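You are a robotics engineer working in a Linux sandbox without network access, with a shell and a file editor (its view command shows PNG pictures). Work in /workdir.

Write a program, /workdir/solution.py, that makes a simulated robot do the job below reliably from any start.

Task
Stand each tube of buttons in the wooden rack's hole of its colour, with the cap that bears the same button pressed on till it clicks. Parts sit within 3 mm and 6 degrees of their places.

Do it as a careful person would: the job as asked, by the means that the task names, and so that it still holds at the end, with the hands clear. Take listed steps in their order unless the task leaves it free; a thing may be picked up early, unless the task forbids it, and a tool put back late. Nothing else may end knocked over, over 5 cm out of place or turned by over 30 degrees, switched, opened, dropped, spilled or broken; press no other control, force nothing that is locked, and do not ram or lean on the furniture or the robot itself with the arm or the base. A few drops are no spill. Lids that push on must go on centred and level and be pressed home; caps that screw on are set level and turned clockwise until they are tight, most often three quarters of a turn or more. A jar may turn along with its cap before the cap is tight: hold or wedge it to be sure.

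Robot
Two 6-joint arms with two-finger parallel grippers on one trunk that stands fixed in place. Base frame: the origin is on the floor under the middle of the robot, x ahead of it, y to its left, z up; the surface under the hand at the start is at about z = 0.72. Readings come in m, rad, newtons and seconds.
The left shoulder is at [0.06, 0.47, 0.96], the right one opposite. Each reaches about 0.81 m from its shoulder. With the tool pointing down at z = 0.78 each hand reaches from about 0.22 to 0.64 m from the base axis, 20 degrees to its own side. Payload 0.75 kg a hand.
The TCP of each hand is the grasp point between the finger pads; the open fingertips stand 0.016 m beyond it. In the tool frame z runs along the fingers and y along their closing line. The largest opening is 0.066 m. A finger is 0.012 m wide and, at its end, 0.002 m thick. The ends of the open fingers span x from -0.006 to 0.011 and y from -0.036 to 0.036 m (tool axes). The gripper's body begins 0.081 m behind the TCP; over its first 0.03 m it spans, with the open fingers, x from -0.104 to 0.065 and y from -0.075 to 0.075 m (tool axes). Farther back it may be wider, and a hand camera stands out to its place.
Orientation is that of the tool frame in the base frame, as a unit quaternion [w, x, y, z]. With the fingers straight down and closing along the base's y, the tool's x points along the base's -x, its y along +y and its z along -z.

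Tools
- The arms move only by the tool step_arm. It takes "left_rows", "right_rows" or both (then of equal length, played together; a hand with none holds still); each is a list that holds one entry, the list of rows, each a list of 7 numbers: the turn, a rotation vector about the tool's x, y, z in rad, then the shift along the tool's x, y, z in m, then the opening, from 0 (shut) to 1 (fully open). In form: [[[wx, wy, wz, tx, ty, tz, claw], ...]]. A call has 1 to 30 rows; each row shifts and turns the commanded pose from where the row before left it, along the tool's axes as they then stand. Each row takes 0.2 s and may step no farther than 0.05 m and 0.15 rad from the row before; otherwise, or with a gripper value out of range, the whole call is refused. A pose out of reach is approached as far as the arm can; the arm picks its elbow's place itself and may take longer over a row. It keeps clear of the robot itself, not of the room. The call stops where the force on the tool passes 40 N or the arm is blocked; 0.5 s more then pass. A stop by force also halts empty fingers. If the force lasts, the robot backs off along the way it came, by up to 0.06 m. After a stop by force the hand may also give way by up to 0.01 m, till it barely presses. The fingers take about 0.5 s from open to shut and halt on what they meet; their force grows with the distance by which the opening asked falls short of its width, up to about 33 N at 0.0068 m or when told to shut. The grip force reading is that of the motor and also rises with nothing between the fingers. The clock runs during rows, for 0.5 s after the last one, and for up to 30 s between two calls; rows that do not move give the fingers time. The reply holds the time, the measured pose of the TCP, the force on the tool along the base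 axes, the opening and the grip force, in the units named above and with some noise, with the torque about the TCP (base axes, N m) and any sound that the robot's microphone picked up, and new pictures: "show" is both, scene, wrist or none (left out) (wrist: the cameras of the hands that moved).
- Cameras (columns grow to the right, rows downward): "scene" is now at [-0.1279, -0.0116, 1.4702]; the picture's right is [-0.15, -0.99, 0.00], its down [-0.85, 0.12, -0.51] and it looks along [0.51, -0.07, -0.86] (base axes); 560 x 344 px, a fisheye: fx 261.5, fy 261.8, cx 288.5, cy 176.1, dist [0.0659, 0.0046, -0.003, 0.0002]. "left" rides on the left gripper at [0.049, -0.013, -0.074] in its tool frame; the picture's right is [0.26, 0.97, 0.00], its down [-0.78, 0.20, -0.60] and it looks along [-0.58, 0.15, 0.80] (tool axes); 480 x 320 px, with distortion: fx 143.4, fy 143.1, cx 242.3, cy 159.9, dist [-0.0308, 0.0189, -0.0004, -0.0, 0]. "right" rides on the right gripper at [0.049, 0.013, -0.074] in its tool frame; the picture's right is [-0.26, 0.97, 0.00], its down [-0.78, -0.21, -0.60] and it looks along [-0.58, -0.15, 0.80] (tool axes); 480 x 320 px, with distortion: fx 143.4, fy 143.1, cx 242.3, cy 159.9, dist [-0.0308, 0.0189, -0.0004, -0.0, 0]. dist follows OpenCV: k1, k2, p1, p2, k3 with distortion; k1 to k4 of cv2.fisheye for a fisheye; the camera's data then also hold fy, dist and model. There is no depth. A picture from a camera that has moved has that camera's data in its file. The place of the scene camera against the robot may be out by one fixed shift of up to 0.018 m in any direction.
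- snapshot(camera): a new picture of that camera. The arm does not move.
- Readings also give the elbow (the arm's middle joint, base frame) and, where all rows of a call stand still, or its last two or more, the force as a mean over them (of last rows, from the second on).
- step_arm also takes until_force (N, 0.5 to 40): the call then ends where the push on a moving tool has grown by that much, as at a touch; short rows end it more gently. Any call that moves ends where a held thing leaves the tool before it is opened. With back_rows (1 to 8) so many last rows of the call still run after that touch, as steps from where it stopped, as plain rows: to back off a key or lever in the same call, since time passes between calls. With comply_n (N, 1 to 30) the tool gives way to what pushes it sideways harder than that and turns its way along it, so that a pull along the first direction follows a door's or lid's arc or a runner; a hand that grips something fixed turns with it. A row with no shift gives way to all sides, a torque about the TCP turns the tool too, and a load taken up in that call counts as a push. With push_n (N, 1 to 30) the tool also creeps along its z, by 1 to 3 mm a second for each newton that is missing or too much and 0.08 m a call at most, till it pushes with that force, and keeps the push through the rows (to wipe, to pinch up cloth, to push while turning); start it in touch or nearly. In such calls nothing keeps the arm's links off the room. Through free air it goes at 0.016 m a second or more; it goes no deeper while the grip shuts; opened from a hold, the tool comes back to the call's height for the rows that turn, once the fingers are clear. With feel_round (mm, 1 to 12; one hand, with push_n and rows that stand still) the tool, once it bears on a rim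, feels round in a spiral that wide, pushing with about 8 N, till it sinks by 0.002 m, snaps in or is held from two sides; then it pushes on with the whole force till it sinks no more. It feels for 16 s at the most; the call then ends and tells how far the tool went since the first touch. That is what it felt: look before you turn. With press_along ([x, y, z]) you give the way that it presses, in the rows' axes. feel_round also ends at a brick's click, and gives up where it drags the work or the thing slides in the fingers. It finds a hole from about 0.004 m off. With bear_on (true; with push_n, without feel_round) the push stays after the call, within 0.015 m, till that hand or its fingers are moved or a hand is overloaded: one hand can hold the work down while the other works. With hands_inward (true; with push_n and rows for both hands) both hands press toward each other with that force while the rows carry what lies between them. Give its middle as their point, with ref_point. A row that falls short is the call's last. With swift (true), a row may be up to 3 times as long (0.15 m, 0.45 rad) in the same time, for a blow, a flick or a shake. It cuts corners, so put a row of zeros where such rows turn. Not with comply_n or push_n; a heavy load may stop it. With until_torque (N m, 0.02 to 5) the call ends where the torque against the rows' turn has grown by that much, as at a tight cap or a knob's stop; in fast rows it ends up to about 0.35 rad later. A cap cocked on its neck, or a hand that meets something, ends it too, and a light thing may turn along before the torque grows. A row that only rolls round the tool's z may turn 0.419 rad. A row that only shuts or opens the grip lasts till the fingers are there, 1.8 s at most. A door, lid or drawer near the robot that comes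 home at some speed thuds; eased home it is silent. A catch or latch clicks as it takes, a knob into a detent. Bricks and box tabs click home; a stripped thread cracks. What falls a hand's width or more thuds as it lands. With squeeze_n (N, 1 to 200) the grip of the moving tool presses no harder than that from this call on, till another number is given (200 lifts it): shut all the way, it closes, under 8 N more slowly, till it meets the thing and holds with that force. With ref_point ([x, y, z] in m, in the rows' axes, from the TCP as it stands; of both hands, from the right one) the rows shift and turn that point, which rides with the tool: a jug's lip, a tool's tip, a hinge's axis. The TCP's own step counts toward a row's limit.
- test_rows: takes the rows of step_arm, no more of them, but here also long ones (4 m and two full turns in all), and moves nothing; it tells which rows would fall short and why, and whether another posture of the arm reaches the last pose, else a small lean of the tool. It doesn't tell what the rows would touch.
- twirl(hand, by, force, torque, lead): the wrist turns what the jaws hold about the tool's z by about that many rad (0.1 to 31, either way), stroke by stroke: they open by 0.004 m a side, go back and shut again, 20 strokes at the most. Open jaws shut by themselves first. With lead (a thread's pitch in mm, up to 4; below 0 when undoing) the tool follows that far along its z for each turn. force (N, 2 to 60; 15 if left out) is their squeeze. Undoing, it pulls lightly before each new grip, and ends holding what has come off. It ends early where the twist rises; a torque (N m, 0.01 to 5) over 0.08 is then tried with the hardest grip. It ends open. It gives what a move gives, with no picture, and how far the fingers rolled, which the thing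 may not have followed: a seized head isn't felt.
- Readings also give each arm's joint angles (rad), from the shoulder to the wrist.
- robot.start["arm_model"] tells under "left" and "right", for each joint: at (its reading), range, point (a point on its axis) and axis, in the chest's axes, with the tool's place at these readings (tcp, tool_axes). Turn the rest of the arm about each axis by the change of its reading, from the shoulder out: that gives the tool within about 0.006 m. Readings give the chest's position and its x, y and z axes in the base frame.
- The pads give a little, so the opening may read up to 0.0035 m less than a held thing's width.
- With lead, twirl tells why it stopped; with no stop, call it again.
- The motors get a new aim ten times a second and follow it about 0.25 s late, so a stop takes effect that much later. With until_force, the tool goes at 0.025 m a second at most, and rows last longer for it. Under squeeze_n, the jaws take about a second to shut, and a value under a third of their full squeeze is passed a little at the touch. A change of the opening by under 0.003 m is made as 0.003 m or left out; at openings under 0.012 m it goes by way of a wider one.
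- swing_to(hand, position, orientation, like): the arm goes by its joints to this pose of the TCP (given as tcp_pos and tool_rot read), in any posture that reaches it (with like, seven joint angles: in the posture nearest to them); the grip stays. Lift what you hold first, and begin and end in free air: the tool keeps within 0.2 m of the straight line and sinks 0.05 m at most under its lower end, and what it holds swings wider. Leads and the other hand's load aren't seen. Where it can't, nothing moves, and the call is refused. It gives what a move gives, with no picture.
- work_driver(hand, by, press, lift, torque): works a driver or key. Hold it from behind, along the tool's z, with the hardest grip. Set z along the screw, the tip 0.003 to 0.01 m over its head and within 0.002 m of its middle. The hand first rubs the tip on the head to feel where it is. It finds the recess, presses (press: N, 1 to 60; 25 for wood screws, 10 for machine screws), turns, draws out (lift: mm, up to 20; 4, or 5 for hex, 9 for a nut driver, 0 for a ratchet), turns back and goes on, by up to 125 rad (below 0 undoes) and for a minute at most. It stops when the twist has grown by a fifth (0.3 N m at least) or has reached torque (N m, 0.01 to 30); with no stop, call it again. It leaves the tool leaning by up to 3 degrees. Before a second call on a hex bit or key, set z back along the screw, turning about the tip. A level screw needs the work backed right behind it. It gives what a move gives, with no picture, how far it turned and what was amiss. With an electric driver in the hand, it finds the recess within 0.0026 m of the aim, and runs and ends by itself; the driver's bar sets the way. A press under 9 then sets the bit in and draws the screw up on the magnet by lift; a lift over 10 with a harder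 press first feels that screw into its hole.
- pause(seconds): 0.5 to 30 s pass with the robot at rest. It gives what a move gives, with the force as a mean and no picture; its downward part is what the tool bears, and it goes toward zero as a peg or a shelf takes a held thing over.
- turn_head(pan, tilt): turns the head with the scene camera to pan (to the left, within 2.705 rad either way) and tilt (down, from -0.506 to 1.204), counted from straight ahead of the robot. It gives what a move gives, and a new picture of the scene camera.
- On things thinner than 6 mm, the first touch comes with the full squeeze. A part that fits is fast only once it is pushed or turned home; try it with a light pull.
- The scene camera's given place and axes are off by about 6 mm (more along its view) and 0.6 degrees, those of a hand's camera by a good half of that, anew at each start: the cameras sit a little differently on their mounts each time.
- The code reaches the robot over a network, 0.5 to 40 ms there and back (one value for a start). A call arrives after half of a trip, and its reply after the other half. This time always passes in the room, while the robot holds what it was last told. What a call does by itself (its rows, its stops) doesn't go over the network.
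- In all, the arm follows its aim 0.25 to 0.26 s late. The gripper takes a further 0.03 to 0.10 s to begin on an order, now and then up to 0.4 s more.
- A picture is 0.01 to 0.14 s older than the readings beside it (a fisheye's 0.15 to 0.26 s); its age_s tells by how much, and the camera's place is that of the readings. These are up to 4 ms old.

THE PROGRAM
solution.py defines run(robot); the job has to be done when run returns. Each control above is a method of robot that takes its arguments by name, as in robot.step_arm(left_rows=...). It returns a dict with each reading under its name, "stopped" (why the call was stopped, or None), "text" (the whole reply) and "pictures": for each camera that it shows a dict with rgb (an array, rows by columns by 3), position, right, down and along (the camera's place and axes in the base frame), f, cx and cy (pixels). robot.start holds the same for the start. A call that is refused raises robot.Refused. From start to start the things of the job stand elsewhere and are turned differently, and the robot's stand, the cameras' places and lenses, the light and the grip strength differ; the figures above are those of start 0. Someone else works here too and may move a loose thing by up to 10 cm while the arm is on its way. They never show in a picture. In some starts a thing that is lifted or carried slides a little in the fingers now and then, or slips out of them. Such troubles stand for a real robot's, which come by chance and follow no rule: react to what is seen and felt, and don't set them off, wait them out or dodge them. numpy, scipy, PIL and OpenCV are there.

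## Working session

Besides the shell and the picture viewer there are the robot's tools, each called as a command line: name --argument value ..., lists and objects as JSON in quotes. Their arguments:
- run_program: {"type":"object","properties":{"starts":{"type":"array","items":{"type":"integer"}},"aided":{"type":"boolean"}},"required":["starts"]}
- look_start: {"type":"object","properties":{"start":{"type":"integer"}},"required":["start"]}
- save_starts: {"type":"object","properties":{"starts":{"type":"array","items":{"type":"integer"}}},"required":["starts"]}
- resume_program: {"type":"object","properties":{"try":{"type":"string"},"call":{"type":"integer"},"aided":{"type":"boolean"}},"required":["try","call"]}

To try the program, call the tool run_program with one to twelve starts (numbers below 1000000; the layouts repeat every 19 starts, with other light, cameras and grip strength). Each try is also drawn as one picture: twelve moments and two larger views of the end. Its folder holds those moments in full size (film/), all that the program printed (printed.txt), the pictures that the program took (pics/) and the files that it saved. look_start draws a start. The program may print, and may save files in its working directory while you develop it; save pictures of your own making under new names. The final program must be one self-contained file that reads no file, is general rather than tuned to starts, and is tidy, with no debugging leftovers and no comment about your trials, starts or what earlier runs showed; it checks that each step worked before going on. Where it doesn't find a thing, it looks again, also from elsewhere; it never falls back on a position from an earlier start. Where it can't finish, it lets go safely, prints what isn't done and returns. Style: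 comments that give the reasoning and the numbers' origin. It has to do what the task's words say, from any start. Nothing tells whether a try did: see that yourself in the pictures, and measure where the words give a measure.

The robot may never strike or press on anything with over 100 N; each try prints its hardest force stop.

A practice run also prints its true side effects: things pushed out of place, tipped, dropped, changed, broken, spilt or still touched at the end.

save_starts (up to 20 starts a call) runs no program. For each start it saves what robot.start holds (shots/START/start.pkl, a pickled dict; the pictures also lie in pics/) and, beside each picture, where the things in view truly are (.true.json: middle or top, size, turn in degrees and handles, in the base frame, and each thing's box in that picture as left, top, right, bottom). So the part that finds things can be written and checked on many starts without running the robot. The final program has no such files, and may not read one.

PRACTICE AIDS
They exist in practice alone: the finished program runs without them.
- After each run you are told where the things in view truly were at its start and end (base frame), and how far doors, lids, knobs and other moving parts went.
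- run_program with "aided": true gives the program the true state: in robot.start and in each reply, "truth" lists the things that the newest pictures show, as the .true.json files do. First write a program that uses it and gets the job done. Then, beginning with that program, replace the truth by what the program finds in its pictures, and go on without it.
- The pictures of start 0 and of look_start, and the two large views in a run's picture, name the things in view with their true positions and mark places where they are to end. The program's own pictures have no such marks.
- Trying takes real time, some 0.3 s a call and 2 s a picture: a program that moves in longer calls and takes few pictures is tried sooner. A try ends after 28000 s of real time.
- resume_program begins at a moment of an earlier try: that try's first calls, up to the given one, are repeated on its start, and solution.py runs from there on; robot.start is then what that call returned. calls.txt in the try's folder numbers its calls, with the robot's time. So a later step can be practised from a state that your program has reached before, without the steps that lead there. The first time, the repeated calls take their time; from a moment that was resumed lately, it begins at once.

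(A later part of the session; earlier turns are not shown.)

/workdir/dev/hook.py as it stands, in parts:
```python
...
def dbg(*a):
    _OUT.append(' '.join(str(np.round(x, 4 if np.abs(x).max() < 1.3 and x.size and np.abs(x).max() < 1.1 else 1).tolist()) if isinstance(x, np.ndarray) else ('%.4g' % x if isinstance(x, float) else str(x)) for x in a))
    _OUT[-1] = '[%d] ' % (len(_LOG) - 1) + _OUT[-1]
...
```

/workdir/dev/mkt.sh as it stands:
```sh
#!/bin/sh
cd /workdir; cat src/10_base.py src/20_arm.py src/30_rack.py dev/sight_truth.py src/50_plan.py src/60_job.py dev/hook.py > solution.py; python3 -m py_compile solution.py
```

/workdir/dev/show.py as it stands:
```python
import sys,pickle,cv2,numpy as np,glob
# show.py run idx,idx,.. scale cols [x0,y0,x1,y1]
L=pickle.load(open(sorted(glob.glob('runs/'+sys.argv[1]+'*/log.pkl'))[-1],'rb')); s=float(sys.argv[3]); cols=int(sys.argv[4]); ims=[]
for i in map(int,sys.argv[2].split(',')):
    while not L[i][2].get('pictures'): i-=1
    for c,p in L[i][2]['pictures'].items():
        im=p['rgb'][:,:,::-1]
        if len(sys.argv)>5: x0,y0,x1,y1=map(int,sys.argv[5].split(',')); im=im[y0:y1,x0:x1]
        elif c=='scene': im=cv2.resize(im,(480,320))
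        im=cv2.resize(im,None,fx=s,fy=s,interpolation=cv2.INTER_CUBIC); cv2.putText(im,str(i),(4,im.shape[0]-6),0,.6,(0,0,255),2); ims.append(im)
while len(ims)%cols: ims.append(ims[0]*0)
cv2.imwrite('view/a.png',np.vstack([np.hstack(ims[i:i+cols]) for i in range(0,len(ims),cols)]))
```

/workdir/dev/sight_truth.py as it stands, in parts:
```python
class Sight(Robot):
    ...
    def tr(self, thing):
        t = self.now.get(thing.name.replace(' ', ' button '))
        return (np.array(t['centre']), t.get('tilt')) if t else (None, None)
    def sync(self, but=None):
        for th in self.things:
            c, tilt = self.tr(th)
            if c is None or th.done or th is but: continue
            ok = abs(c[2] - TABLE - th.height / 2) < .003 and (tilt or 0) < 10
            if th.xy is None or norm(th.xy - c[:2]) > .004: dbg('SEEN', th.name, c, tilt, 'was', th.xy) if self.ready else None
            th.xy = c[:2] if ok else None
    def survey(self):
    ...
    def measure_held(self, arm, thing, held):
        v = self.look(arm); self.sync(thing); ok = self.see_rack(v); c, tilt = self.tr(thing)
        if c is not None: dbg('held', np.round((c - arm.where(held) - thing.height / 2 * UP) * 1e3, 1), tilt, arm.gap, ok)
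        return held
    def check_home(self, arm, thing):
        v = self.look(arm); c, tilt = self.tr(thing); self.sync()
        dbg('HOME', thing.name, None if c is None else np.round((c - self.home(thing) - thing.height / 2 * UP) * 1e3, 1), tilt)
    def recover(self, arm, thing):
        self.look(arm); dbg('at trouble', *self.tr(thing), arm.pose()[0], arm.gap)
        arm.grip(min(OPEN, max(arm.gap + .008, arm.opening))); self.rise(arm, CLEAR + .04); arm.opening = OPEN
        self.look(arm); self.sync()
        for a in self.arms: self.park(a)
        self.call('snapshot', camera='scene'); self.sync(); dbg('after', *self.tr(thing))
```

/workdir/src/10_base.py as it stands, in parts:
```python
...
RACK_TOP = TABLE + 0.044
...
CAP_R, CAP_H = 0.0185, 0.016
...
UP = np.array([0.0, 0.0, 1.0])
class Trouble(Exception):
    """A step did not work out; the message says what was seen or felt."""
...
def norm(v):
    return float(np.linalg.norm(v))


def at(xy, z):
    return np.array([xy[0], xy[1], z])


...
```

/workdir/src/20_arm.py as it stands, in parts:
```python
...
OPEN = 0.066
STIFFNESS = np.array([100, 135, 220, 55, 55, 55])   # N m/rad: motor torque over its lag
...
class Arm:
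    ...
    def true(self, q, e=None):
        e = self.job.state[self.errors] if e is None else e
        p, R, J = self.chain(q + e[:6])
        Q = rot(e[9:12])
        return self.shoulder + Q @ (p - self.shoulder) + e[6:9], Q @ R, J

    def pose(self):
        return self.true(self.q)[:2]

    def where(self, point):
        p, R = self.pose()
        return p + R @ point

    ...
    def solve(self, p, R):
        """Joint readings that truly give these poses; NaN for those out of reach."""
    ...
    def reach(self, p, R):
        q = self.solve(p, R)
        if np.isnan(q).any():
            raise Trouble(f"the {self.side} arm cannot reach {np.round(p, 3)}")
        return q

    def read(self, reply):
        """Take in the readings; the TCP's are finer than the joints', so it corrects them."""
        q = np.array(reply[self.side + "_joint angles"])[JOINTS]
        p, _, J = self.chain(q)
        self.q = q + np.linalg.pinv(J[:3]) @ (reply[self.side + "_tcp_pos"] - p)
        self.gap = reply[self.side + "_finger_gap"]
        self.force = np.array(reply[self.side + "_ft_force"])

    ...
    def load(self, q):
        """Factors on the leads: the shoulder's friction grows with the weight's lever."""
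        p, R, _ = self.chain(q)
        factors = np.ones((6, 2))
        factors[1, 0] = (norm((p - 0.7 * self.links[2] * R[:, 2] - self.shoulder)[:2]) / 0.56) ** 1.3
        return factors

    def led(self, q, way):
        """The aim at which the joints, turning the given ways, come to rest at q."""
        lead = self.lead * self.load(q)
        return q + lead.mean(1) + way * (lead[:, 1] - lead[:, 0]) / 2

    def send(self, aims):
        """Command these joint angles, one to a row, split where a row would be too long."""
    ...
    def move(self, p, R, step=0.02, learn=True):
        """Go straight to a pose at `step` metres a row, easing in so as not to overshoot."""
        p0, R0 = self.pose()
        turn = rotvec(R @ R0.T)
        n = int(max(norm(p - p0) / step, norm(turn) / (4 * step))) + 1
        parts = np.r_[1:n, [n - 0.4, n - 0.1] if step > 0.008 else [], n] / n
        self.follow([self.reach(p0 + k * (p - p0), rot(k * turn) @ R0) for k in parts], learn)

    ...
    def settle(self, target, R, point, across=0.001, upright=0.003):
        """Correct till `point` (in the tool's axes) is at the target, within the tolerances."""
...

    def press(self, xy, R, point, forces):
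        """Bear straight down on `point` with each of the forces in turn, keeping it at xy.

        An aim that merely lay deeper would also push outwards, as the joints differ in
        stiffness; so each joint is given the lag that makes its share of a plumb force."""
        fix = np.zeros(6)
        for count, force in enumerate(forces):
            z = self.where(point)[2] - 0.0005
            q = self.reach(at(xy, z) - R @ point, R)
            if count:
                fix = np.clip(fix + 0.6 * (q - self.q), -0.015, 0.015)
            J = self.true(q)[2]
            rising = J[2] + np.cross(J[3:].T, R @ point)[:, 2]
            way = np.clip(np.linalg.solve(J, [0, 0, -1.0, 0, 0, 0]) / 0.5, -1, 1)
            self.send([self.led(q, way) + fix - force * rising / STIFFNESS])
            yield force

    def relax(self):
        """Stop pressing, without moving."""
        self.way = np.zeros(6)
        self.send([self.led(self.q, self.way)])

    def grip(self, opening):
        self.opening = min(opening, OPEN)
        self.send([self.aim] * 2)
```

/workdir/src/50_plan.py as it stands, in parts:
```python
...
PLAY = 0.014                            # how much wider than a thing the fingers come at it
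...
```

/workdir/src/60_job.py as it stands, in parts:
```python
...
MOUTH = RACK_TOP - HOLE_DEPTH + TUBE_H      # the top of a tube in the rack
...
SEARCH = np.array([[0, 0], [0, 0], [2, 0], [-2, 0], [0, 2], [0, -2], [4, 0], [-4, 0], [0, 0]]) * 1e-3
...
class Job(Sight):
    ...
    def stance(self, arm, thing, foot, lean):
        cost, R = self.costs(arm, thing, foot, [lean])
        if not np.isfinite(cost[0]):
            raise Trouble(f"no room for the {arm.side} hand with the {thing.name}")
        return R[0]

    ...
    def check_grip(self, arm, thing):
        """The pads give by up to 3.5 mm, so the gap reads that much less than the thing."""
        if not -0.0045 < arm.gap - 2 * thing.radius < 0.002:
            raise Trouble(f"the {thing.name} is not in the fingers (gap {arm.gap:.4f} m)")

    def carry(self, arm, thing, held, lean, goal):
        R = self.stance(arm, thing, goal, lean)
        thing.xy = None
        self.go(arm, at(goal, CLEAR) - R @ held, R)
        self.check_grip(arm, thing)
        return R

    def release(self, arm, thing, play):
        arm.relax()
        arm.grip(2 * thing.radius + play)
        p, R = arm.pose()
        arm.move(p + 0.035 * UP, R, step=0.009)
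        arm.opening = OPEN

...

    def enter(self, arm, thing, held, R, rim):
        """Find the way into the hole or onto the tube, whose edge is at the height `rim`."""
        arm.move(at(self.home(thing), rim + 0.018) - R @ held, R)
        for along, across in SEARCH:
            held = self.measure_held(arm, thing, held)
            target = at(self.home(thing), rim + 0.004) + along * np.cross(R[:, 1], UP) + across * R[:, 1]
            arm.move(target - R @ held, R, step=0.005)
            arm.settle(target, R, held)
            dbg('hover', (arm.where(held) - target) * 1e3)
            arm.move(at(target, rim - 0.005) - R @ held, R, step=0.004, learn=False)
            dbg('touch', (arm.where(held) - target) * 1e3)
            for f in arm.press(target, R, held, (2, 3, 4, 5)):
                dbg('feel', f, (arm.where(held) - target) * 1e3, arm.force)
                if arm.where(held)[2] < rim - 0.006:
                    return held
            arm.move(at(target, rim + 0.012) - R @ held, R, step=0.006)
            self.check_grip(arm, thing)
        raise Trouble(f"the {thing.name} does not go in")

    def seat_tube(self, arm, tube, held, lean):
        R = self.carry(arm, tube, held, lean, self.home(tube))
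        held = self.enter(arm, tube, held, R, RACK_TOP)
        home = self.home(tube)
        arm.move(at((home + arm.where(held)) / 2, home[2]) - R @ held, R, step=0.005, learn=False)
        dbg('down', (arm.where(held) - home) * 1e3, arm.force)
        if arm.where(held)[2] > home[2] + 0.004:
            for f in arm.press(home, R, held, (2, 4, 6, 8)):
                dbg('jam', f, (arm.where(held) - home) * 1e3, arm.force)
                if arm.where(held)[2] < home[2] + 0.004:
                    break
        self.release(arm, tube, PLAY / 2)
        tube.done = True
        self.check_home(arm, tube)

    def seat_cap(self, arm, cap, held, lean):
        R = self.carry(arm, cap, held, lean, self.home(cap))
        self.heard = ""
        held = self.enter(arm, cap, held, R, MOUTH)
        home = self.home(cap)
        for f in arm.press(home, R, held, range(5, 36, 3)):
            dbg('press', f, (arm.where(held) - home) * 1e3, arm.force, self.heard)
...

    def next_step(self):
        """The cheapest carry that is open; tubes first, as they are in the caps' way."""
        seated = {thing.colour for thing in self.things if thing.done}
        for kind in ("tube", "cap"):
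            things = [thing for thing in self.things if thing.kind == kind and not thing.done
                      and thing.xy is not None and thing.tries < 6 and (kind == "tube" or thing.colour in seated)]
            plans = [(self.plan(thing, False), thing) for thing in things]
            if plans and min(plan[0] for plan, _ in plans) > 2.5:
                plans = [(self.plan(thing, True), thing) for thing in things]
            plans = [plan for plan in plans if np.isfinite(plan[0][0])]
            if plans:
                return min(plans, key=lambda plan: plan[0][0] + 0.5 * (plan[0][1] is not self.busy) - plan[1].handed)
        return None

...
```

run_program --starts '[0,10]' --aided true

```text
start 0: the program ran to its end; ended at 630 s after 545 calls; force stops 0; side effects: none; picture: runs/011_start0/film.png
truly, at the start (base frame, m): tube rack middle [0.555, 0.03, 0.742], turned -92.0 degrees; black button tube middle [0.357, -0.077, 0.76], turned -72.0 degrees; blue button tube middle [0.5, 0.263, 0.76], turned -12.0 degrees; green button tube middle [0.392, 0.215, 0.76], turned 117.0 degrees; yellow button tube middle [0.502, 0.369, 0.76], turned 13.0 degrees; orange button tube middle [0.404, 0.347, 0.76], turned 119.0 degrees; red button tube middle [0.384, 0.145, 0.76], turned -68.0 degrees; pink button tube middle [0.462, 0.066, 0.76], turned -122.0 degrees; black button cap middle [0.483, -0.294, 0.728], turned -72.0 degrees; blue button cap middle [0.414, -0.304, 0.728], turned 63.0 degrees; green button cap middle [0.395, 0.065, 0.728], turned -45.0 degrees; yellow button cap middle [0.433, -0.017, 0.728], turned 105.0 degrees; orange button cap middle [0.472, -0.23, 0.728], turned -162.0 degrees; red button cap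 middle [0.562, -0.236, 0.728], turned 6.0 degrees; pink button cap middle [0.43, -0.152, 0.728], turned 45.0 degrees; thread spool middle [0.62, -0.21, 0.741], turned -90.0 degrees
truly, at the end (base frame, m): tube rack middle [0.555, 0.03, 0.742], turned -92.0 degrees; black button tube middle [0.544, 0.199, 0.779], turned -105.0 degrees; blue button tube middle [0.569, 0.133, 0.774], turned -65.0 degrees; green button tube middle [0.566, 0.081, 0.774], turned 132.0 degrees; yellow button tube middle [0.565, 0.029, 0.774], turned 30.0 degrees; orange button tube middle [0.562, -0.022, 0.774], turned 55.0 degrees; red button tube middle [0.561, -0.074, 0.774], turned -137.0 degrees; pink button tube middle [0.558, -0.126, 0.774], turned -170.0 degrees; black button cap middle [0.483, -0.294, 0.728], turned -72.0 degrees; blue button cap middle [0.569, 0.133, 0.812], turned 86.0 degrees; green button cap middle [0.566, 0.081, 0.812], turned -120.0 degrees; yellow button cap middle [0.565, 0.029, 0.812], turned 55.0 degrees; orange button cap middle [0.562, -0.022, 0.812], turned -76.0 degrees; red button cap middle [0.561, -0.074, 0.812], turned 20.0 degrees; pink button cap middle [0.558, -0.126, 0.812], turned 84.0 degrees; thread spool middle [0.635, -0.27, 0.741], turned -90.0 degrees
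truly, parts that move: scale tare button slides from 0 (shut) to 2 (open) mm: -0 at the start, -0 to -0 on the way, -0 at the end
not done: ['black tube', 'black cap']

start 10: the program ran to its end; ended at 544 s after 462 calls; force stops 0; side effects: none; picture: runs/011_start10/film.png
truly, at the start (base frame, m): tube rack middle [0.394, -0.096, 0.742], turned -90.0 degrees; black button tube middle [0.221, -0.076, 0.76], turned -50.0 degrees; blue button tube middle [0.254, 0.1, 0.76], turned -168.0 degrees; green button tube middle [0.253, 0.153, 0.76], turned -161.0 degrees; yellow button tube middle [0.394, 0.261, 0.76], turned -124.0 degrees; orange button tube middle [0.232, 0.257, 0.76], turned 156.0 degrees; red button tube middle [0.414, 0.184, 0.76], turned -171.0 degrees; pink button tube middle [0.48, -0.008, 0.76], turned 175.0 degrees; black button cap middle [0.458, -0.446, 0.728], turned 24.0 degrees; green button cap middle [0.243, -0.216, 0.728], turned 3.0 degrees; yellow button cap middle [0.381, -0.366, 0.728], turned -92.0 degrees; orange button cap middle [0.26, -0.155, 0.728], turned 144.0 degrees; red button cap middle [0.318, -0.383, 0.728], turned 32.0 degrees; pink button cap middle [0.29, -0.014, 0.728], turned -136.0 degrees; thread spool middle [0.47, -0.31, 0.741], turned -90.0 degrees; scale tare button middle [0.537, -0.22, 0.739], slid to -0.0 (shut 0.0, open 0.002)
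truly, at the end (base frame, m): tube rack middle [0.393, -0.096, 0.742], turned -90.0 degrees; black button tube middle [0.403, 0.059, 0.774], turned 3.0 degrees; blue button tube middle [0.403, 0.007, 0.774], turned 144.0 degrees; green button tube middle [0.403, -0.045, 0.774], turned -129.0 degrees; yellow button tube middle [0.403, -0.096, 0.774], turned 119.0 degrees; orange button tube middle [0.403, -0.149, 0.774], turned 103.0 degrees; red button tube middle [0.403, -0.201, 0.774], turned 166.0 degrees; pink button tube middle [0.403, -0.252, 0.774], turned -156.0 degrees; black button cap middle [0.403, 0.059, 0.812], turned 20.0 degrees; blue button cap middle [0.403, 0.007, 0.812], turned 93.0 degrees; green button cap middle [0.403, -0.045, 0.812], turned -64.0 degrees; yellow button cap middle [0.403, -0.096, 0.812], turned -48.0 degrees; orange button cap middle [0.403, -0.149, 0.812], turned -156.0 degrees; red button cap middle [0.403, -0.201, 0.812], turned 82.0 degrees; pink button cap middle [0.403, -0.252, 0.812], turned -166.0 degrees; thread spool middle [0.485, -0.37, 0.741], turned -90.0 degrees
truly, parts that move: scale tare button slides from 0 (shut) to 2 (open) mm: -0 at the start, -0 to -0 on the way, -0 at the end
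not done: []
```

```bash
cd /workdir; head -60 runs/011_start0/dbg.txt | cut -c1-170; grep -c hover runs/011_start*/dbg.txt; grep -h -E "TROUBLE|SEEN" runs/011_start*/dbg.txt | cut -c1-250; grep -h -B1 "snap" runs/011_start*/dbg.txt | grep snap | cut -c1-120
```

```text
[5] calib right True True (np.int64(356), 374) [-0.0, -2.0, -1.0, -0.0, -15.0, -30.0]
[7] calib right True True (np.int64(313), 319) [-0.0, 2.0, -0.0, -9.0, -1.0, 0.0]
[9] calib right None True (np.int64(398), 419) [-0.0, 0.0, 0.0, 1.0, -1.0, 2.0]
[11] calib right None True (np.int64(407), 423) [-1.0, -0.0, -0.0, 5.0, -4.0, -4.0]
[13] calib right None True (np.int64(196), 224) [0.0, 0.0, -0.0, 1.0, -0.0, 1.0]
[15] calib right None True (np.int64(42), 52) [-0.0, 0.0, 1.0, 0.0, 0.0, 0.0]
[17] calib right None True (np.int64(210), 229) [-0.0, -0.0, 1.0, 2.0, -1.0, -1.0]
[20] calib left True True (np.int64(406), 418) [5.0, -2.0, -2.0, 42.0, 79.0, -24.0]
[22] calib left True True (np.int64(343), 354) [-1.0, 0.0, -0.0, -4.0, -0.0, 2.0]
[24] calib left None True (np.int64(287), 289) [0.0, 1.0, 1.0, -2.0, 4.0, -2.0]
[26] calib left None True (np.int64(284), 287) [0.0, 0.0, -0.0, -0.0, -0.0, 2.0]
[28] calib left None True (np.int64(255), 287) [-1.0, -0.0, -0.0, 1.0, 0.0, -0.0]
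[30] calib left None True (np.int64(74), 74) [-0.0, 1.0, 1.0, 1.0, -0.0, 1.0]
[32] calib left None True (np.int64(258), 282) [-0.0, -0.0, 0.0, 0.0, -1.0, -1.0]
[32] PLAN black tube left 0.1596 0.4 None [0.357, -0.077]
[45] held [-0.8, -0.5, 0.4] 0 0.0283 True
[47] held [-0.6, -0.6, 0.3] 1 0.0283 True
[50] held [0.2, -0.7, 0.7] 1 0.0283 True
[52] hover [0.1427, -0.0515, -0.5623]
[53] touch [2.6, -3.1, -4.6]
[54] feel 2 [1.2, -2.3, -4.8] [-6.3, 4.9, 5.8]
[55] feel 3 [1.1, -2.1, -4.9] [-1.3, -0.1, 9.4]
[56] feel 4 [0.5, -1.6, -5.2] [5.5, -3.9, 12.3]
[57] feel 5 [-1.2, -0.9, -5.7] [-4.3, 1.4, 13.9]
[59] held [1.6, -0.8, 0.5] 4 0.0283 True
[65] hover [0.2679, -1.0102, -0.6162]
[66] touch [0.7, -2.8, -5.3]
[67] feel 2 [0.7, -2.9, -5.3] [-0.4, -0.1, 9.4]
[68] feel 3 [0.5, -2.6, -5.4] [0.5, 0.0, 9.6]
[69] feel 4 [-0.1, -1.9, -5.5] [-5.9, 2.6, 11.6]
[70] feel 5 [-0.2, -1.8, -5.5] [6.6, -4.3, 13.3]
[72] held [1.9, -1.8, 0.6] 6 0.0283 True
[76] hover [-0.8384, -0.3862, -0.9396]
[77] touch [0.9, -1.8, -5.2]
[78] feel 2 [1.5, -1.9, -5.3] [5.4, -3.6, 9.9]
[79] feel 3 [1.4, -2.0, -5.3] [16.0, -8.8, 12.7]
[80] feel 4 [0.6, -1.4, -5.5] [12.3, -6.9, 12.7]
[81] feel 5 [-0.9, -0.3, -6.0] [0.1, -0.3, 13.6]
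[83] held [2.5, -1.5, 0.9] 7 0.0283 True
[89] hover [-1.0, -1.1, 0.8]
[90] touch [0.8, -1.6, -5.9]
[91] feel 2 [1.1, -1.6, -6.0] [4.4, -2.7, 9.9]
[92] feel 3 [-0.6, 0.2, -6.7] [-4.8, 3.3, 9.7]
[93] feel 4 [-1.5, 0.8, -7.4] [-13.3, 6.9, 10.3]
[94] feel 5 [-1.6, 1.0, -7.6] [-5.8, 4.7, 14.3]
[96] held [3.2, -1.1, 0.9] 9 0.0283 True
[101] hover [-0.5, -0.8, -1.6]
[102] touch [1.3, -1.7, -5.8]
[103] feel 2 [1.2, -1.5, -5.9] [-2.3, 1.1, 7.9]
[104] feel 3 [-0.2, -1.3, -6.1] [-3.5, 1.1, 10.0]
[105] feel 4 [-1.8, -0.8, -6.5] [-12.8, 5.8, 11.1]
[106] feel 5 [-2.1, -0.8, -6.6] [-8.3, 1.8, 15.6]
[108] held [3.6, -2.0, 1.9] 10 0.0283 True
[111] hover [-0.7, -0.1, -1.3]
[112] touch [0.5, -1.3, -5.6]
[113] feel 2 [0.6, -1.3, -5.7] [0.3, 0.2, 9.4]
[114] feel 3 [0.6, -1.2, -5.8] [-1.2, 1.0, 9.3]
[115] feel 4 [0.7, -1.2, -5.9] [10.0, -5.7, 13.8]
[116] feel 5 [0.7, -1.0, -5.9] [1.6, 0.6, 13.7]
[118] held [2.7, -1.8, 1.4] 10 0.0283 True
runs/011_start0/dbg.txt:21
runs/011_start10/dbg.txt:14
[147] TROUBLE black tube the black tube does not go in
[151] SEEN black tube [0.544, 0.199, 0.779] 90 was None
[153] SEEN black tube [0.544, 0.199, 0.779] 90 was None
[155] SEEN black tube [0.544, 0.199, 0.779] 90 was None
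[157] SEEN black tube [0.544, 0.199, 0.779] 90 was None
[160] SEEN black tube [0.544, 0.199, 0.779] 90 was None
[162] SEEN black tube [0.544, 0.199, 0.779] 90 was None
[164] SEEN black tube [0.544, 0.199, 0.779] 90 was None
[167] SEEN black tube [0.544, 0.199, 0.779] 90 was None
[175] SEEN black tube [0.544, 0.199, 0.779] 90 was None
[178] SEEN black tube [0.544, 0.199, 0.779] 90 was None
[181] SEEN black tube [0.544, 0.199, 0.779] 90 was None
[188] SEEN black tube [0.544, 0.199, 0.779] 90 was None
[190] SEEN black tube [0.544, 0.199, 0.779] 90 was None
[192] SEEN black tube [0.544, 0.199, 0.779] 90 was None
[195] SEEN black tube [0.544, 0.199, 0.779] 90 was None
[203] SEEN black tube [0.544, 0.199, 0.779] 90 was None
[207] SEEN black tube [0.544, 0.199, 0.779] 90 was None
[209] SEEN black tube [0.544, 0.199, 0.779] 90 was None
[216] SEEN black tube [0.544, 0.199, 0.779] 90 was None
[218] SEEN black tube [0.544, 0.199, 0.779] 90 was None
[220] SEEN black tube [0.544, 0.199, 0.779] 90 was None
[223] SEEN black tube [0.544, 0.199, 0.779] 90 was None
[232] SEEN black tube [0.544, 0.199, 0.779] 90 was None
[236] SEEN black tube [0.544, 0.199, 0.779] 90 was None
[238] SEEN black tube [0.544, 0.199, 0.779] 90 was None
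[244] SEEN black tube [0.544, 0.199, 0.779] 90 was None
[246] SEEN black tube [0.544, 0.199, 0.779] 90 was None
[248] SEEN black tube [0.544, 0.199, 0.779] 90 was None
[251] SEEN black tube [0.544, 0.199, 0.779] 90 was None
[259] SEEN black tube [0.544, 0.199, 0.779] 90 was None
[262] SEEN black tube [0.544, 0.199, 0.779] 90 was None
[265] SEEN black tube [0.544, 0.199, 0.779] 90 was None
[269] SEEN black tube [0.544, 0.199, 0.779] 90 was None
[271] SEEN black tube [0.544, 0.199, 0.779] 90 was None
[273] SEEN black tube [0.544, 0.199, 0.779] 90 was None
[276] SEEN black tube [0.544, 0.199, 0.779] 90 was None
[284] SEEN black tube [0.544, 0.199, 0.779] 90 was None
[287] SEEN black tube [0.544, 0.199, 0.779] 90 was None
[290] SEEN black tube [0.544, 0.199, 0.779] 90 was None
[292] SEEN black tube [0.544, 0.199, 0.779] 90 was None
[294] SEEN black tube [0.544, 0.199, 0.779] 90 was None
[297] SEEN black tube [0.544, 0.199, 0.779] 90 was None
[306] SEEN black tube [0.544, 0.199, 0.779] 90 was None
[309] SEEN black tube [0.544, 0.199, 0.779] 90 was None
[311] SEEN black tube [0.544, 0.199, 0.779] 90 was None
[315] SEEN black tube [0.544, 0.199, 0.779] 90 was None
[317] SEEN black tube [0.544, 0.199, 0.779] 90 was None
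[319] SEEN black tube [0.544, 0.199, 0.779] 90 was None
[322] SEEN black tube [0.544, 0.199, 0.779] 90 was None
[335] SEEN black tube [0.544, 0.199, 0.779] 90 was None
[338] SEEN black tube [0.544, 0.199, 0.779] 90 was None
[340] SEEN black tube [0.544, 0.199, 0.779] 90 was None
[343] SEEN black tube [0.544, 0.199, 0.779] 90 was None
[345] SEEN black tube [0.544, 0.199, 0.779] 90 was None
[347] SEEN black tube [0.544, 0.199, 0.779] 90 was None
[350] SEEN black tube [0.544, 0.199, 0.779] 90 was None
[362] SEEN black tube [0.544, 0.199, 0.779] 90 was None
[365] SEEN black tube [0.544, 0.199, 0.779] 90 was None
[367] SEEN black tube [0.544, 0.199, 0.779] 90 was None
[372] SEEN black tube [0.544, 0.199, 0.779] 90 was None
[374] SEEN black tube [0.544, 0.199, 0.779] 90 was None
[376] SEEN black tube [0.544, 0.199, 0.779] 90 was None
[379] SEEN black tube [0.544, 0.199, 0.779] 90 was None
[390] SEEN black tube [0.544, 0.199, 0.779] 90 was None
[393] SEEN black tube [0.544, 0.199, 0.779] 90 was None
[395] SEEN black tube [0.544, 0.199, 0.779] 90 was None
[400] SEEN black tube [0.544, 0.199, 0.779] 90 was None
[402] SEEN black tube [0.544, 0.199, 0.779] 90 was None
[404] SEEN black tube [0.544, 0.199, 0.779] 90 was None
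[407] SEEN black tube [0.544, 0.199, 0.779] 90 was None
[418] SEEN black tube [0.544, 0.199, 0.779] 90 was None
[422] SEEN black tube [0.544, 0.199, 0.779] 90 was None
[425] SEEN black tube [0.544, 0.199, 0.779] 90 was None
[425] SEEN green cap [0.481, 0.093, 0.728] 0 was [0.395, 0.065]
[425] TROUBLE green cap moved
[429] SEEN black tube [0.544, 0.199, 0.779] 90 was None
[431] SEEN black tube [0.544, 0.199, 0.779] 90 was None
[433] SEEN black tube [0.544, 0.199, 0.779] 90 was None
[435] SEEN black tube [0.544, 0.199, 0.779] 90 was None
[440] SEEN black tube [0.544, 0.199, 0.779] 90 was None
[442] SEEN black tube [0.544, 0.199, 0.779] 90 was None
[444] SEEN black tube [0.544, 0.199, 0.779] 90 was None
[447] SEEN black tube [0.544, 0.199, 0.779] 90 was None
[461] SEEN black tube [0.544, 0.199, 0.779] 90 was None
[464] SEEN black tube [0.544, 0.199, 0.779] 90 was None
[466] SEEN black tube [0.544, 0.199, 0.779] 90 was None
[472] SEEN black tube [0.544, 0.199, 0.779] 90 was None
[474] SEEN black tube [0.544, 0.199, 0.779] 90 was None
[476] SEEN black tube [0.544, 0.199, 0.779] 90 was None
[479] SEEN black tube [0.544, 0.199, 0.779] 90 was None
[491] SEEN black tube [0.544, 0.199, 0.779] 90 was None
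[495] SEEN black tube [0.544, 0.199, 0.779] 90 was None
[498] SEEN black tube [0.544, 0.199, 0.779] 90 was None
[502] SEEN black tube [0.544, 0.199, 0.779] 90 was None
[504] SEEN black tube [0.544, 0.199, 0.779] 90 was None
[506] SEEN black tube [0.544, 0.199, 0.779] 90 was None
[509] SEEN black tube [0.544, 0.199, 0.779] 90 was None
[517] SEEN black tube [0.544, 0.199, 0.779] 90 was None
[520] SEEN black tube [0.544, 0.199, 0.779] 90 was None
[525] SEEN black tube [0.544, 0.199, 0.779] 90 was None
[527] SEEN black tube [0.544, 0.199, 0.779] 90 was None
[529] SEEN black tube [0.544, 0.199, 0.779] 90 was None
[532] SEEN black tube [0.544, 0.199, 0.779] 90 was None
[543] SEEN black tube [0.544, 0.199, 0.779] 90 was None
[358] press 14 [-0.1, 0.5, -1.1] [8.6, 6.9, 31.2] heard: snap
[386] press 11 [0.3007, 0.626, -0.6313] [-2.2, -2.0, 23.0] heard: snap
[414] press 11 [-0.1619, 0.9053, -0.5816] [-0.8, 0.1, 22.2] heard: snap
[457] press 14 [-0.1047, -0.9551, -0.9582] [14.3, -7.9, 28.6] heard: snap
[487] press 8 [0.1443, -0.7956, -0.8404] [-7.8, 6.1, 15.4] heard: snap
[539] press 11 [-0.2, -0.8, -1.4] [-7.0, 3.3, 21.8] heard: snap
[276] press 17 [-0.974, -0.4209, -0.7593] [-8.8, -6.8, 28.3] heard: snap
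[311] press 14 [-0.4065, -0.0717, -0.6269] [-3.5, -3.2, 30.4] heard: snap
[346] press 20 [-2.1, -3.7, -6.2] [-2.3, -4.9, 30.2] heard: snap
[373] press 8 [-0.7527, -0.9667, -0.3041] [2.6, 1.7, 20.4] heard: snap
[403] press 8 [-0.1525, -1.0006, -0.4095] [1.4, 0.7, 20.0] heard: snap
[430] press 14 [-0.2, -0.5, 1.2] [3.2, 1.3, 25.5] heard: snap
[456] press 5 [-0.2161, -0.0564, -0.1034] [3.9, 2.4, 13.1] heard: snap
```

```bash
cd /workdir; cat > dev/s1.py <<'E'
import sys,re,glob,json,numpy as np
for f in sorted(glob.glob(f'runs/{sys.argv[1]}*/dbg.txt')):
    print(f); line=''
    for l in open(f):
        w=l.split()
        if len(w)<2: continue
        if w[1]=='PLAN':
            if line: print(line)
            line='%s %s %s %s l=%s%s:'%(w[0],w[2],w[3],w[4][0],w[6],'' if w[7]=='None' else '>'); s=1 if w[4]=='left' else -1; n=0
        elif w[1] in('hover','touch','down') :
            v=json.loads(re.search(r' (\[.*?\])',l).group(1)); b=-s*.75; n+=w[1]=='hover'
            if n<3: line+=' %s(%.1f %.1f %.1f)'%(w[1][0],v[0]*np.cos(b)+v[1]*np.sin(b),-v[0]*np.sin(b)+v[1]*np.cos(b),v[2])
        elif w[1]=='feel' and n<3: line+='.'
        elif w[1]=='press': line+='p' if 'snap' not in l else 'S%s'%w[2]
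        elif w[1]=='jam': line+='j'
        elif w[1]=='HOME': line+=' HOME '+''.join(w[4:])
        elif w[1]=='TROUBLE': line+=' !!'+' '.join(w[4:])[:100]
    print(line)
E
python3 dev/s1.py 011
```

```text
runs/011_start0/dbg.txt
[32] black tube l l=0.4: h(0.1 0.1 -0.6) t(4.0 -0.5 -4.6).... h(0.9 -0.6 -0.6) t(2.4 -1.6 -5.3).... !!the black tube does not go in
[153] blue tube l l=0.4: h(0.1 -0.2 -1.4) t(0.4 -0.2 -8.5). d(1.3 -0.7 -0.0) HOME [-0.3,-0.6,0.0]0
[175] yellow tube l l=0.6: h(-0.1 0.0 0.5) t(0.3 -0.6 -10.4). d(1.2 -1.0 0.4) HOME [0.2,0.3,0.0]0
[203] pink tube r l=0.6: h(0.5 0.2 -0.5) t(0.1 0.4 -9.4). d(1.2 0.1 1.1) HOME [-0.5,0.2,0.0]0
[232] green tube l l=0.5: h(0.5 0.2 -0.6) t(0.2 -0.1 -9.1). d(-0.6 0.2 0.2) HOME [-0.5,0.4,0.0]0
[259] orange tube l l=0.2>:
[281] orange tube r l=0.6: h(-0.9 0.3 -2.9) t(1.1 0.3 -5.3). d(-0.2 0.4 1.7) HOME [-1.0,0.3,0.0]0
[306] red tube r l=0.7: h(-0.1 0.3 -0.7) t(0.6 0.3 -7.4). d(-0.2 1.0 1.3) HOME [-0.3,0.3,0.0]0
[335] pink cap r l=0.3: h(0.7 0.6 0.4) t(2.3 -0.2 -5.8)..pppS14 HOME [-1.5,0.2,0.0]0
[362] orange cap r l=0.6: h(0.3 0.8 -0.4) t(2.3 0.2 -4.2)..ppS11 HOME [-1.0,0.3,0.0]0
[390] red cap r l=0.6: h(0.8 0.2 -0.0) t(0.8 0.3 -5.3)..ppS11 HOME [-0.2,0.3,0.0]0
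[418] green cap l l=0.5: !!moved
[431] green cap l l=0.5: h(-0.2 -0.2 -2.7) t(2.7 -0.9 -4.0)...pppS14 HOME [-0.5,-0.6,0.0]0
[461] yellow cap l l=0.5: h(-0.1 -0.6 -1.1) t(1.3 -0.2 -5.4)..pS8 HOME [0.2,-0.7,0.0]0
[491] blue cap r l=0>:
[514] blue cap l l=0.4: h(0.5 -0.7 -1.3) t(-0.2 -0.6 -8.6).ppS11 HOME [0.7,-0.6,0.0]0
runs/011_start10/dbg.txt
[32] blue tube r l=0.4: h(-0.5 -0.7 0.1) t(0.1 0.5 -8.5). d(-0.9 0.3 0.7) HOME [0.5,-0.0,0.0]0
[57] pink tube r l=0.5: h(-0.2 0.6 -0.8) t(1.8 0.1 -6.1).. d(-0.3 0.7 1.0) HOME [-1.2,-0.0,0.0]0
[82] black tube l l=0.4: h(0.4 -0.6 1.7) t(1.9 -0.3 -5.6).. d(0.7 -0.5 0.6) HOME [0.6,-1.0,0.0]0
[114] green tube l l=0.5: h(-0.7 -0.5 -1.2) t(-0.3 0.2 -7.1). d(-0.9 0.8 -0.5) HOME [-0.7,-0.0,0.0]0
[139] yellow tube l l=0.5: h(0.1 -0.2 -0.2) t(0.0 -0.8 -10.6). d(-0.4 -0.6 0.5) HOME [0.2,-0.0,0.0]0
[166] red tube l l=0.2>:
[186] red tube r l=0.3: h(0.3 0.6 0.1) t(1.3 0.6 -5.7).. d(-0.5 0.8 1.3) HOME [-1.0,-0.0,0.0]0
[211] orange tube l l=0>:
[232] orange tube r l=0.3: h(-0.2 -0.5 1.2) t(0.2 0.4 -8.1). d(-0.3 0.6 1.5) HOME [0.1,-1.0,0.0]0
[254] pink cap r l=0.2: h(0.6 0.3 1.2) t(0.4 -0.1 -8.8).ppppS17 HOME [-1.2,-0.0,0.0]0
[280] yellow cap r l=-0.1: h(-1.0 -1.0 -1.1) t(-2.4 1.4 -11.6).pppS14 HOME [-0.8,-0.0,0.0]0
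[315] black cap r l=0.5: h(0.6 -0.5 -0.2) t(1.3 0.4 -4.2)....pppppS20 HOME [-0.4,-1.0,0.0]0
[350] red cap r l=-0.1: h(0.6 -0.5 0.4) t(0.6 -0.1 -4.6)..pS8 HOME [-1.0,-1.0,0.0]0
[377] blue cap r l=0.5: h(-1.2 -0.7 -3.0) t(0.3 -0.3 -6.3).pS8 HOME [-0.5,-1.0,0.0]0
[407] green cap r l=0.5: h(-0.9 -0.1 -1.6) t(0.0 0.0 -9.6).pppS14 HOME [-0.7,-1.0,0.0]0
[434] orange cap r l=0: h(-0.8 0.2 -1.3) t(0.6 0.4 -4.9)...S5 HOME [-0.9,-1.0,0.0]0
```

```bash
cd /workdir; awk -F'[][]' '$2>=254 && $2<=350' runs/011_start10/dbg.txt | grep -v held | cut -c1-110; python3 - <<'E'
import pickle,numpy as np
for f in ('011_start10','011_start0'):
    L=pickle.load(open(f'/workdir/runs/{f}/log.pkl','rb'))
    print(f,[max(r.get(s+'_grip_force',0) for n,k,r in L) for s in('left','right')], set(l for n,k,r in L for l in r.get('text','').splitlines() if l.startswith('heard')))
    print(sorted(set((round(k[s+'_rows'][0][-1][6]*66),round(r[s+'_finger_gap']*1e3)) for n,k,r in L for s in ('left','right') if s+'_rows' in k)))
E
python3 dev/show.py 011_start10 328,333,345,349 1.6 4 150,90,390,250
```

```text
[254] HOME orange tube [0.1, -1.0, 0.0] 0
[254] PLAN pink cap right 0.04504 0.2 None [0.29, -0.014]
[269] hover [0.2, 0.6, 1.2]
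[270] touch [0.3, 0.2, -8.8]
[271] feel 2 [-2.3, -0.1, -12.0] [1.8, 1.1, 6.3]
[272] press 5 [-1.2, 0.4, 0.7] [-3.5, -4.3, 12.7] 
[273] press 8 [-0.8569, 0.2678, 0.5492] [-1.0, -2.1, 20.0] 
[274] press 11 [-0.851, 0.2061, 0.4333] [-7.8, -5.3, 21.0] 
[275] press 14 [-1.2, -0.0, 0.2] [-8.8, -5.3, 25.8] 
[276] press 17 [-0.974, -0.4209, -0.7593] [-8.8, -6.8, 28.3] heard: snap
[280] HOME pink cap [-1.2, -0.0, 0.0] 0
[280] PLAN yellow cap right 0.332 -0.1 None [0.381, -0.366]
[305] hover [0.0, -1.4, -1.1]
[306] touch [-2.7, -0.6, -11.6]
[307] feel 2 [-1.5, -0.3, -13.1] [11.1, 13.5, 13.5]
[308] press 5 [-1.3, 0.0, 0.7] [11.7, 12.4, 18.2] 
[309] press 8 [-1.3, -0.2, 0.6] [-8.7, -9.0, 19.0] 
[310] press 11 [-1.1, -0.1, 0.6] [-12.8, -13.9, 23.3] 
[311] press 14 [-0.4065, -0.0717, -0.6269] [-3.5, -3.2, 30.4] heard: snap
[315] HOME yellow cap [-0.8, -0.0, 0.0] 0
[315] PLAN black cap right 0.4926 0.5 None [0.458, -0.446]
[335] hover [0.7732, 0.0668, -0.2184]
[336] touch [0.7, 1.2, -4.2]
[337] feel 2 [0.5, 1.1, -4.5] [-3.6, -4.3, 8.0]
[338] feel 3 [0.7, 0.4, -5.1] [4.6, 7.6, 10.1]
[339] feel 4 [0.2, -0.7, -6.0] [-0.4, -1.1, 10.6]
[340] feel 5 [-0.3, -2.0, -11.2] [-0.6, -0.3, 10.7]
[341] press 5 [0.4, -0.9, 2.4] [-2.1, -4.1, 14.0] 
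[342] press 8 [1.3, 0.0, 2.0] [7.3, 12.1, 21.0] 
[343] press 11 [1.0, -0.1, 1.9] [-2.0, -2.1, 22.9] 
[344] press 14 [1.0, -0.4, 1.8] [8.5, 12.9, 28.7] 
[345] press 17 [0.1, -0.5, 1.7] [6.8, 11.4, 33.1] 
[346] press 20 [-2.1, -3.7, -6.2] [-2.3, -4.9, 30.2] heard: snap
[350] HOME black cap [-0.4, -1.0, 0.0] 0
[350] PLAN red cap right 0.511 -0.1 None [0.318, -0.383]
011_start10 [33.9, 33.7] {'heard: snap'}
[(0, 28), (0, 29), (0, 35), (0, 36), (37, 36), (37, 37), (44, 44), (51, 50), (51, 51), (66, 66)]
011_start0 [33.6, 33.6] {'heard: snap'}
[(0, 28), (0, 36), (36, 36), (37, 37), (44, 44), (51, 51), (59, 59), (66, 66)]
```

```bash
cd /workdir; python3 - <<'E'
s=open('src/20_arm.py').read()
a=s.index("    def press(self"); b=s.index("    def relax(")
s=s[:a]+'''    def lower(self, xy, R, point, z, gain, most, force=0):
        """Bring `point` down the plumb line at xy towards the height z, yielding its height
        after each small step. Where it is held up, press harder by `gain` newtons a step.

        An aim that merely lay deeper would also push outwards, as the joints differ in
        stiffness; so each joint is given the lag that makes its share of a plumb force."""
        fix, now, step = np.zeros(6), self.where(point)[2], 0 if force else 0.0028
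        for _ in range(25):
            q = self.reach(at(xy, now - step) - R @ point, R)
            J = self.true(q)[2]
            rising = J[2] + np.cross(J[3:].T, R @ point)[:, 2]
            way = np.clip(np.linalg.solve(J, -np.eye(6)[2]) / 0.5, -1, 1)
            self.send([self.led(q, way) + fix - force * rising / STIFFNESS])
            was, now = now, self.where(point)[2]
            yield now
            fix = np.clip(fix + 0.5 * (self.reach(at(xy, now) - R @ point, R) - self.q), -0.015, 0.015)
            if was - now < 0.0008:
                force, step = force + gain, 0.0005
            if now < z or force > most:
                return

'''+s[b:]
open('src/20_arm.py','w').write(s)
s=open('src/60_job.py').read()
a=s.index("    def enter(self"); b=s.index("    def next_step(")
s=s[:a]+'''    def enter(self, arm, thing, held, R, rim):
        """Find the way into the hole or onto the tube, whose edge is at the height `rim`."""
        arm.move(at(self.home(thing), rim + 0.018) - R @ held, R)
        for along, across in SEARCH:
            held = self.measure_held(arm, thing, held)
            target = at(self.home(thing), rim + 0.005) + along * np.cross(R[:, 1], UP) + across * R[:, 1]
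            arm.move(target - R @ held, R, step=0.005)
            arm.settle(target, R, held, 0.0014)
            dbg('hover', (arm.where(held) - target) * 1e3)
            for z in arm.lower(target, R, held, rim - 0.005, 1.2, 5):
                dbg('feel', (arm.where(held) - target) * 1e3, arm.force)
            if z < rim - 0.005:
                return held
            arm.move(at(target, rim + 0.012) - R @ held, R, step=0.006)
            self.check_grip(arm, thing)
        raise Trouble(f"the {thing.name} does not go in")

    def seat_tube(self, arm, tube, held, lean):
        R = self.carry(arm, tube, held, lean, self.home(tube))
        held = self.enter(arm, tube, held, R, RACK_TOP)
        home = self.home(tube)
        arm.move(at((home + arm.where(held)) / 2, home[2] + 0.001) - R @ held, R, step=0.005, learn=False)
        dbg('down', (arm.where(held) - home) * 1e3, arm.force)
        if arm.where(held)[2] > home[2] + 0.005:
            for z in arm.lower(home, R, held, home[2] + 0.004, 2, 8):
                dbg('jam', (arm.where(held) - home) * 1e3, arm.force)
        self.release(arm, tube, PLAY / 2)
        tube.done = True
        self.check_home(arm, tube)

    def click(self, arm, cap, R, point, z, most):
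        """Press till the cap is heard to snap home, or `point` sinks past the height z."""
        for _ in arm.lower(self.home(cap), R, point, z, 2.5, most, 2):
            dbg('press', 0, (arm.where(point) - self.home(cap)) * 1e3, arm.force, self.heard)
            if "snap" in self.heard or arm.force[2] > 34:
                break
        return "snap" in self.heard

    def press_top(self, arm, cap, lean):
        """Press on the cap's button with the tips of the shut fingers."""
        R, top = self.stance(arm, cap, self.home(cap), lean), self.home(cap) + (CAP_H + 0.004) * UP
        tip = np.array([0.0038 + 0.005 * np.sign(lean), 0, 0.016])      # their lowest corner
        arm.grip(0)
        arm.move(top + 0.016 * UP - R @ tip, R)
        arm.move(top + 0.004 * UP - R @ tip, R, step=0.005)
        arm.settle(top + 0.004 * UP, R, tip, 0.0015)
        for z in arm.lower(top, R, tip, top[2] - 0.012, 1, 1):
            dbg('top', (arm.where(tip) - top) * 1e3, arm.force)
        done = self.click(arm, cap, R, tip, top[2] - 0.012, 33)
        arm.relax()
        arm.move(top + 0.025 * UP - R @ tip, R, step=0.009)
        arm.opening = OPEN
        return done

    def seat_cap(self, arm, cap, held, lean):
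        R = self.carry(arm, cap, held, lean, self.home(cap))
        self.heard = ""
        held = self.enter(arm, cap, held, R, MOUTH)
        done = "snap" in self.heard or self.order.index(cap.colour) % 2 and self.click(arm, cap, R, held, self.home(cap)[2] - 0.005, 15)
        self.release(arm, cap, PLAY / 2)
        if not done:
            dbg('TOP')
            self.press_top(arm, cap, lean)
        cap.done = True
        self.check_home(arm, cap)

'''+s[b:]
open('src/60_job.py','w').write(s)
s=open('dev/sight_truth.py').read()
s=s.replace("if th.xy is None or norm(th.xy - c[:2]) > .004: dbg(","if norm(getattr(th, 'last', c) - c) > .004: dbg(")
s=s.replace("            th.xy = c[:2] if ok else None","            th.xy = c[:2] if ok else None; th.last = c")
s=s.replace('''tilt, arm.gap, ok)
        return held''','''tilt, arm.gap, ok)
        if c is not None:
            p, R = arm.pose(); d = R.T @ (c - arm.where(held) - thing.height / 2 * UP)
            if norm(d) > .002:
                held = held + d
                if thing.kind == 'tube' and tilt: e = np.cross(R[:, 1], UP); held = held + R.T @ e * np.sign(e @ R @ d) * .04 * np.sin(np.radians(tilt)) * (norm(d) < .006) * .5
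        return held''')
s=s.replace('''        arm.grip(min(OPEN,''','''        if arm.opening == 0 and arm.gap > .02 and self.tr(thing)[0] is not None: raise SystemExit
        arm.grip(min(OPEN,''')
open('dev/sight_truth.py','w').write(s)
s=open('dev/s1.py').read()
s=s.replace("elif w[1]=='feel' and n<3: line+='.'","elif w[1]=='feel' and n<3: line+='.'\n        elif w[1]=='TOP': line+=' TOP'\n        elif w[1]=='SEEN': line+=' SEEN '+''.join(w[2:])\n        elif w[1]=='held':\n            v=json.loads(re.search(r' (\\[.*?\\])',l).group(1))\n            if np.linalg.norm(v)>2.5: line+=' HELD'+''.join(w[2:5])+w[5]")
s=s.replace("'S%s'%w[2]","'S%s'%w[8].strip(']')").replace("if n<3: line+=' %s(","if w[1]=='hover': line+=' h'\n            elif 0: line+=' %s(").replace("line+=' HOME '+''.join(w[4:])","line+='' if w[-1]=='0' and w[-2]=='0.0]' else ' HOME '+''.join(w[4:])").replace(" and n<3: line+='.'",": line+='.'")
s=s.replace("if line: print(line)","if line: print(line,end=' | ')").replace("'%s %s %s %s l=%s%s:'%(w[0],w[2],w[3],w[4][0],w[6],","'%s%s%s %s%s%s:'%(w[0],w[2][:3],w[3][0].upper(),w[4][0],w[6],")
open('dev/s1.py','w').write(s)
E
dev/mkt.sh
```

```text
(no output)
```

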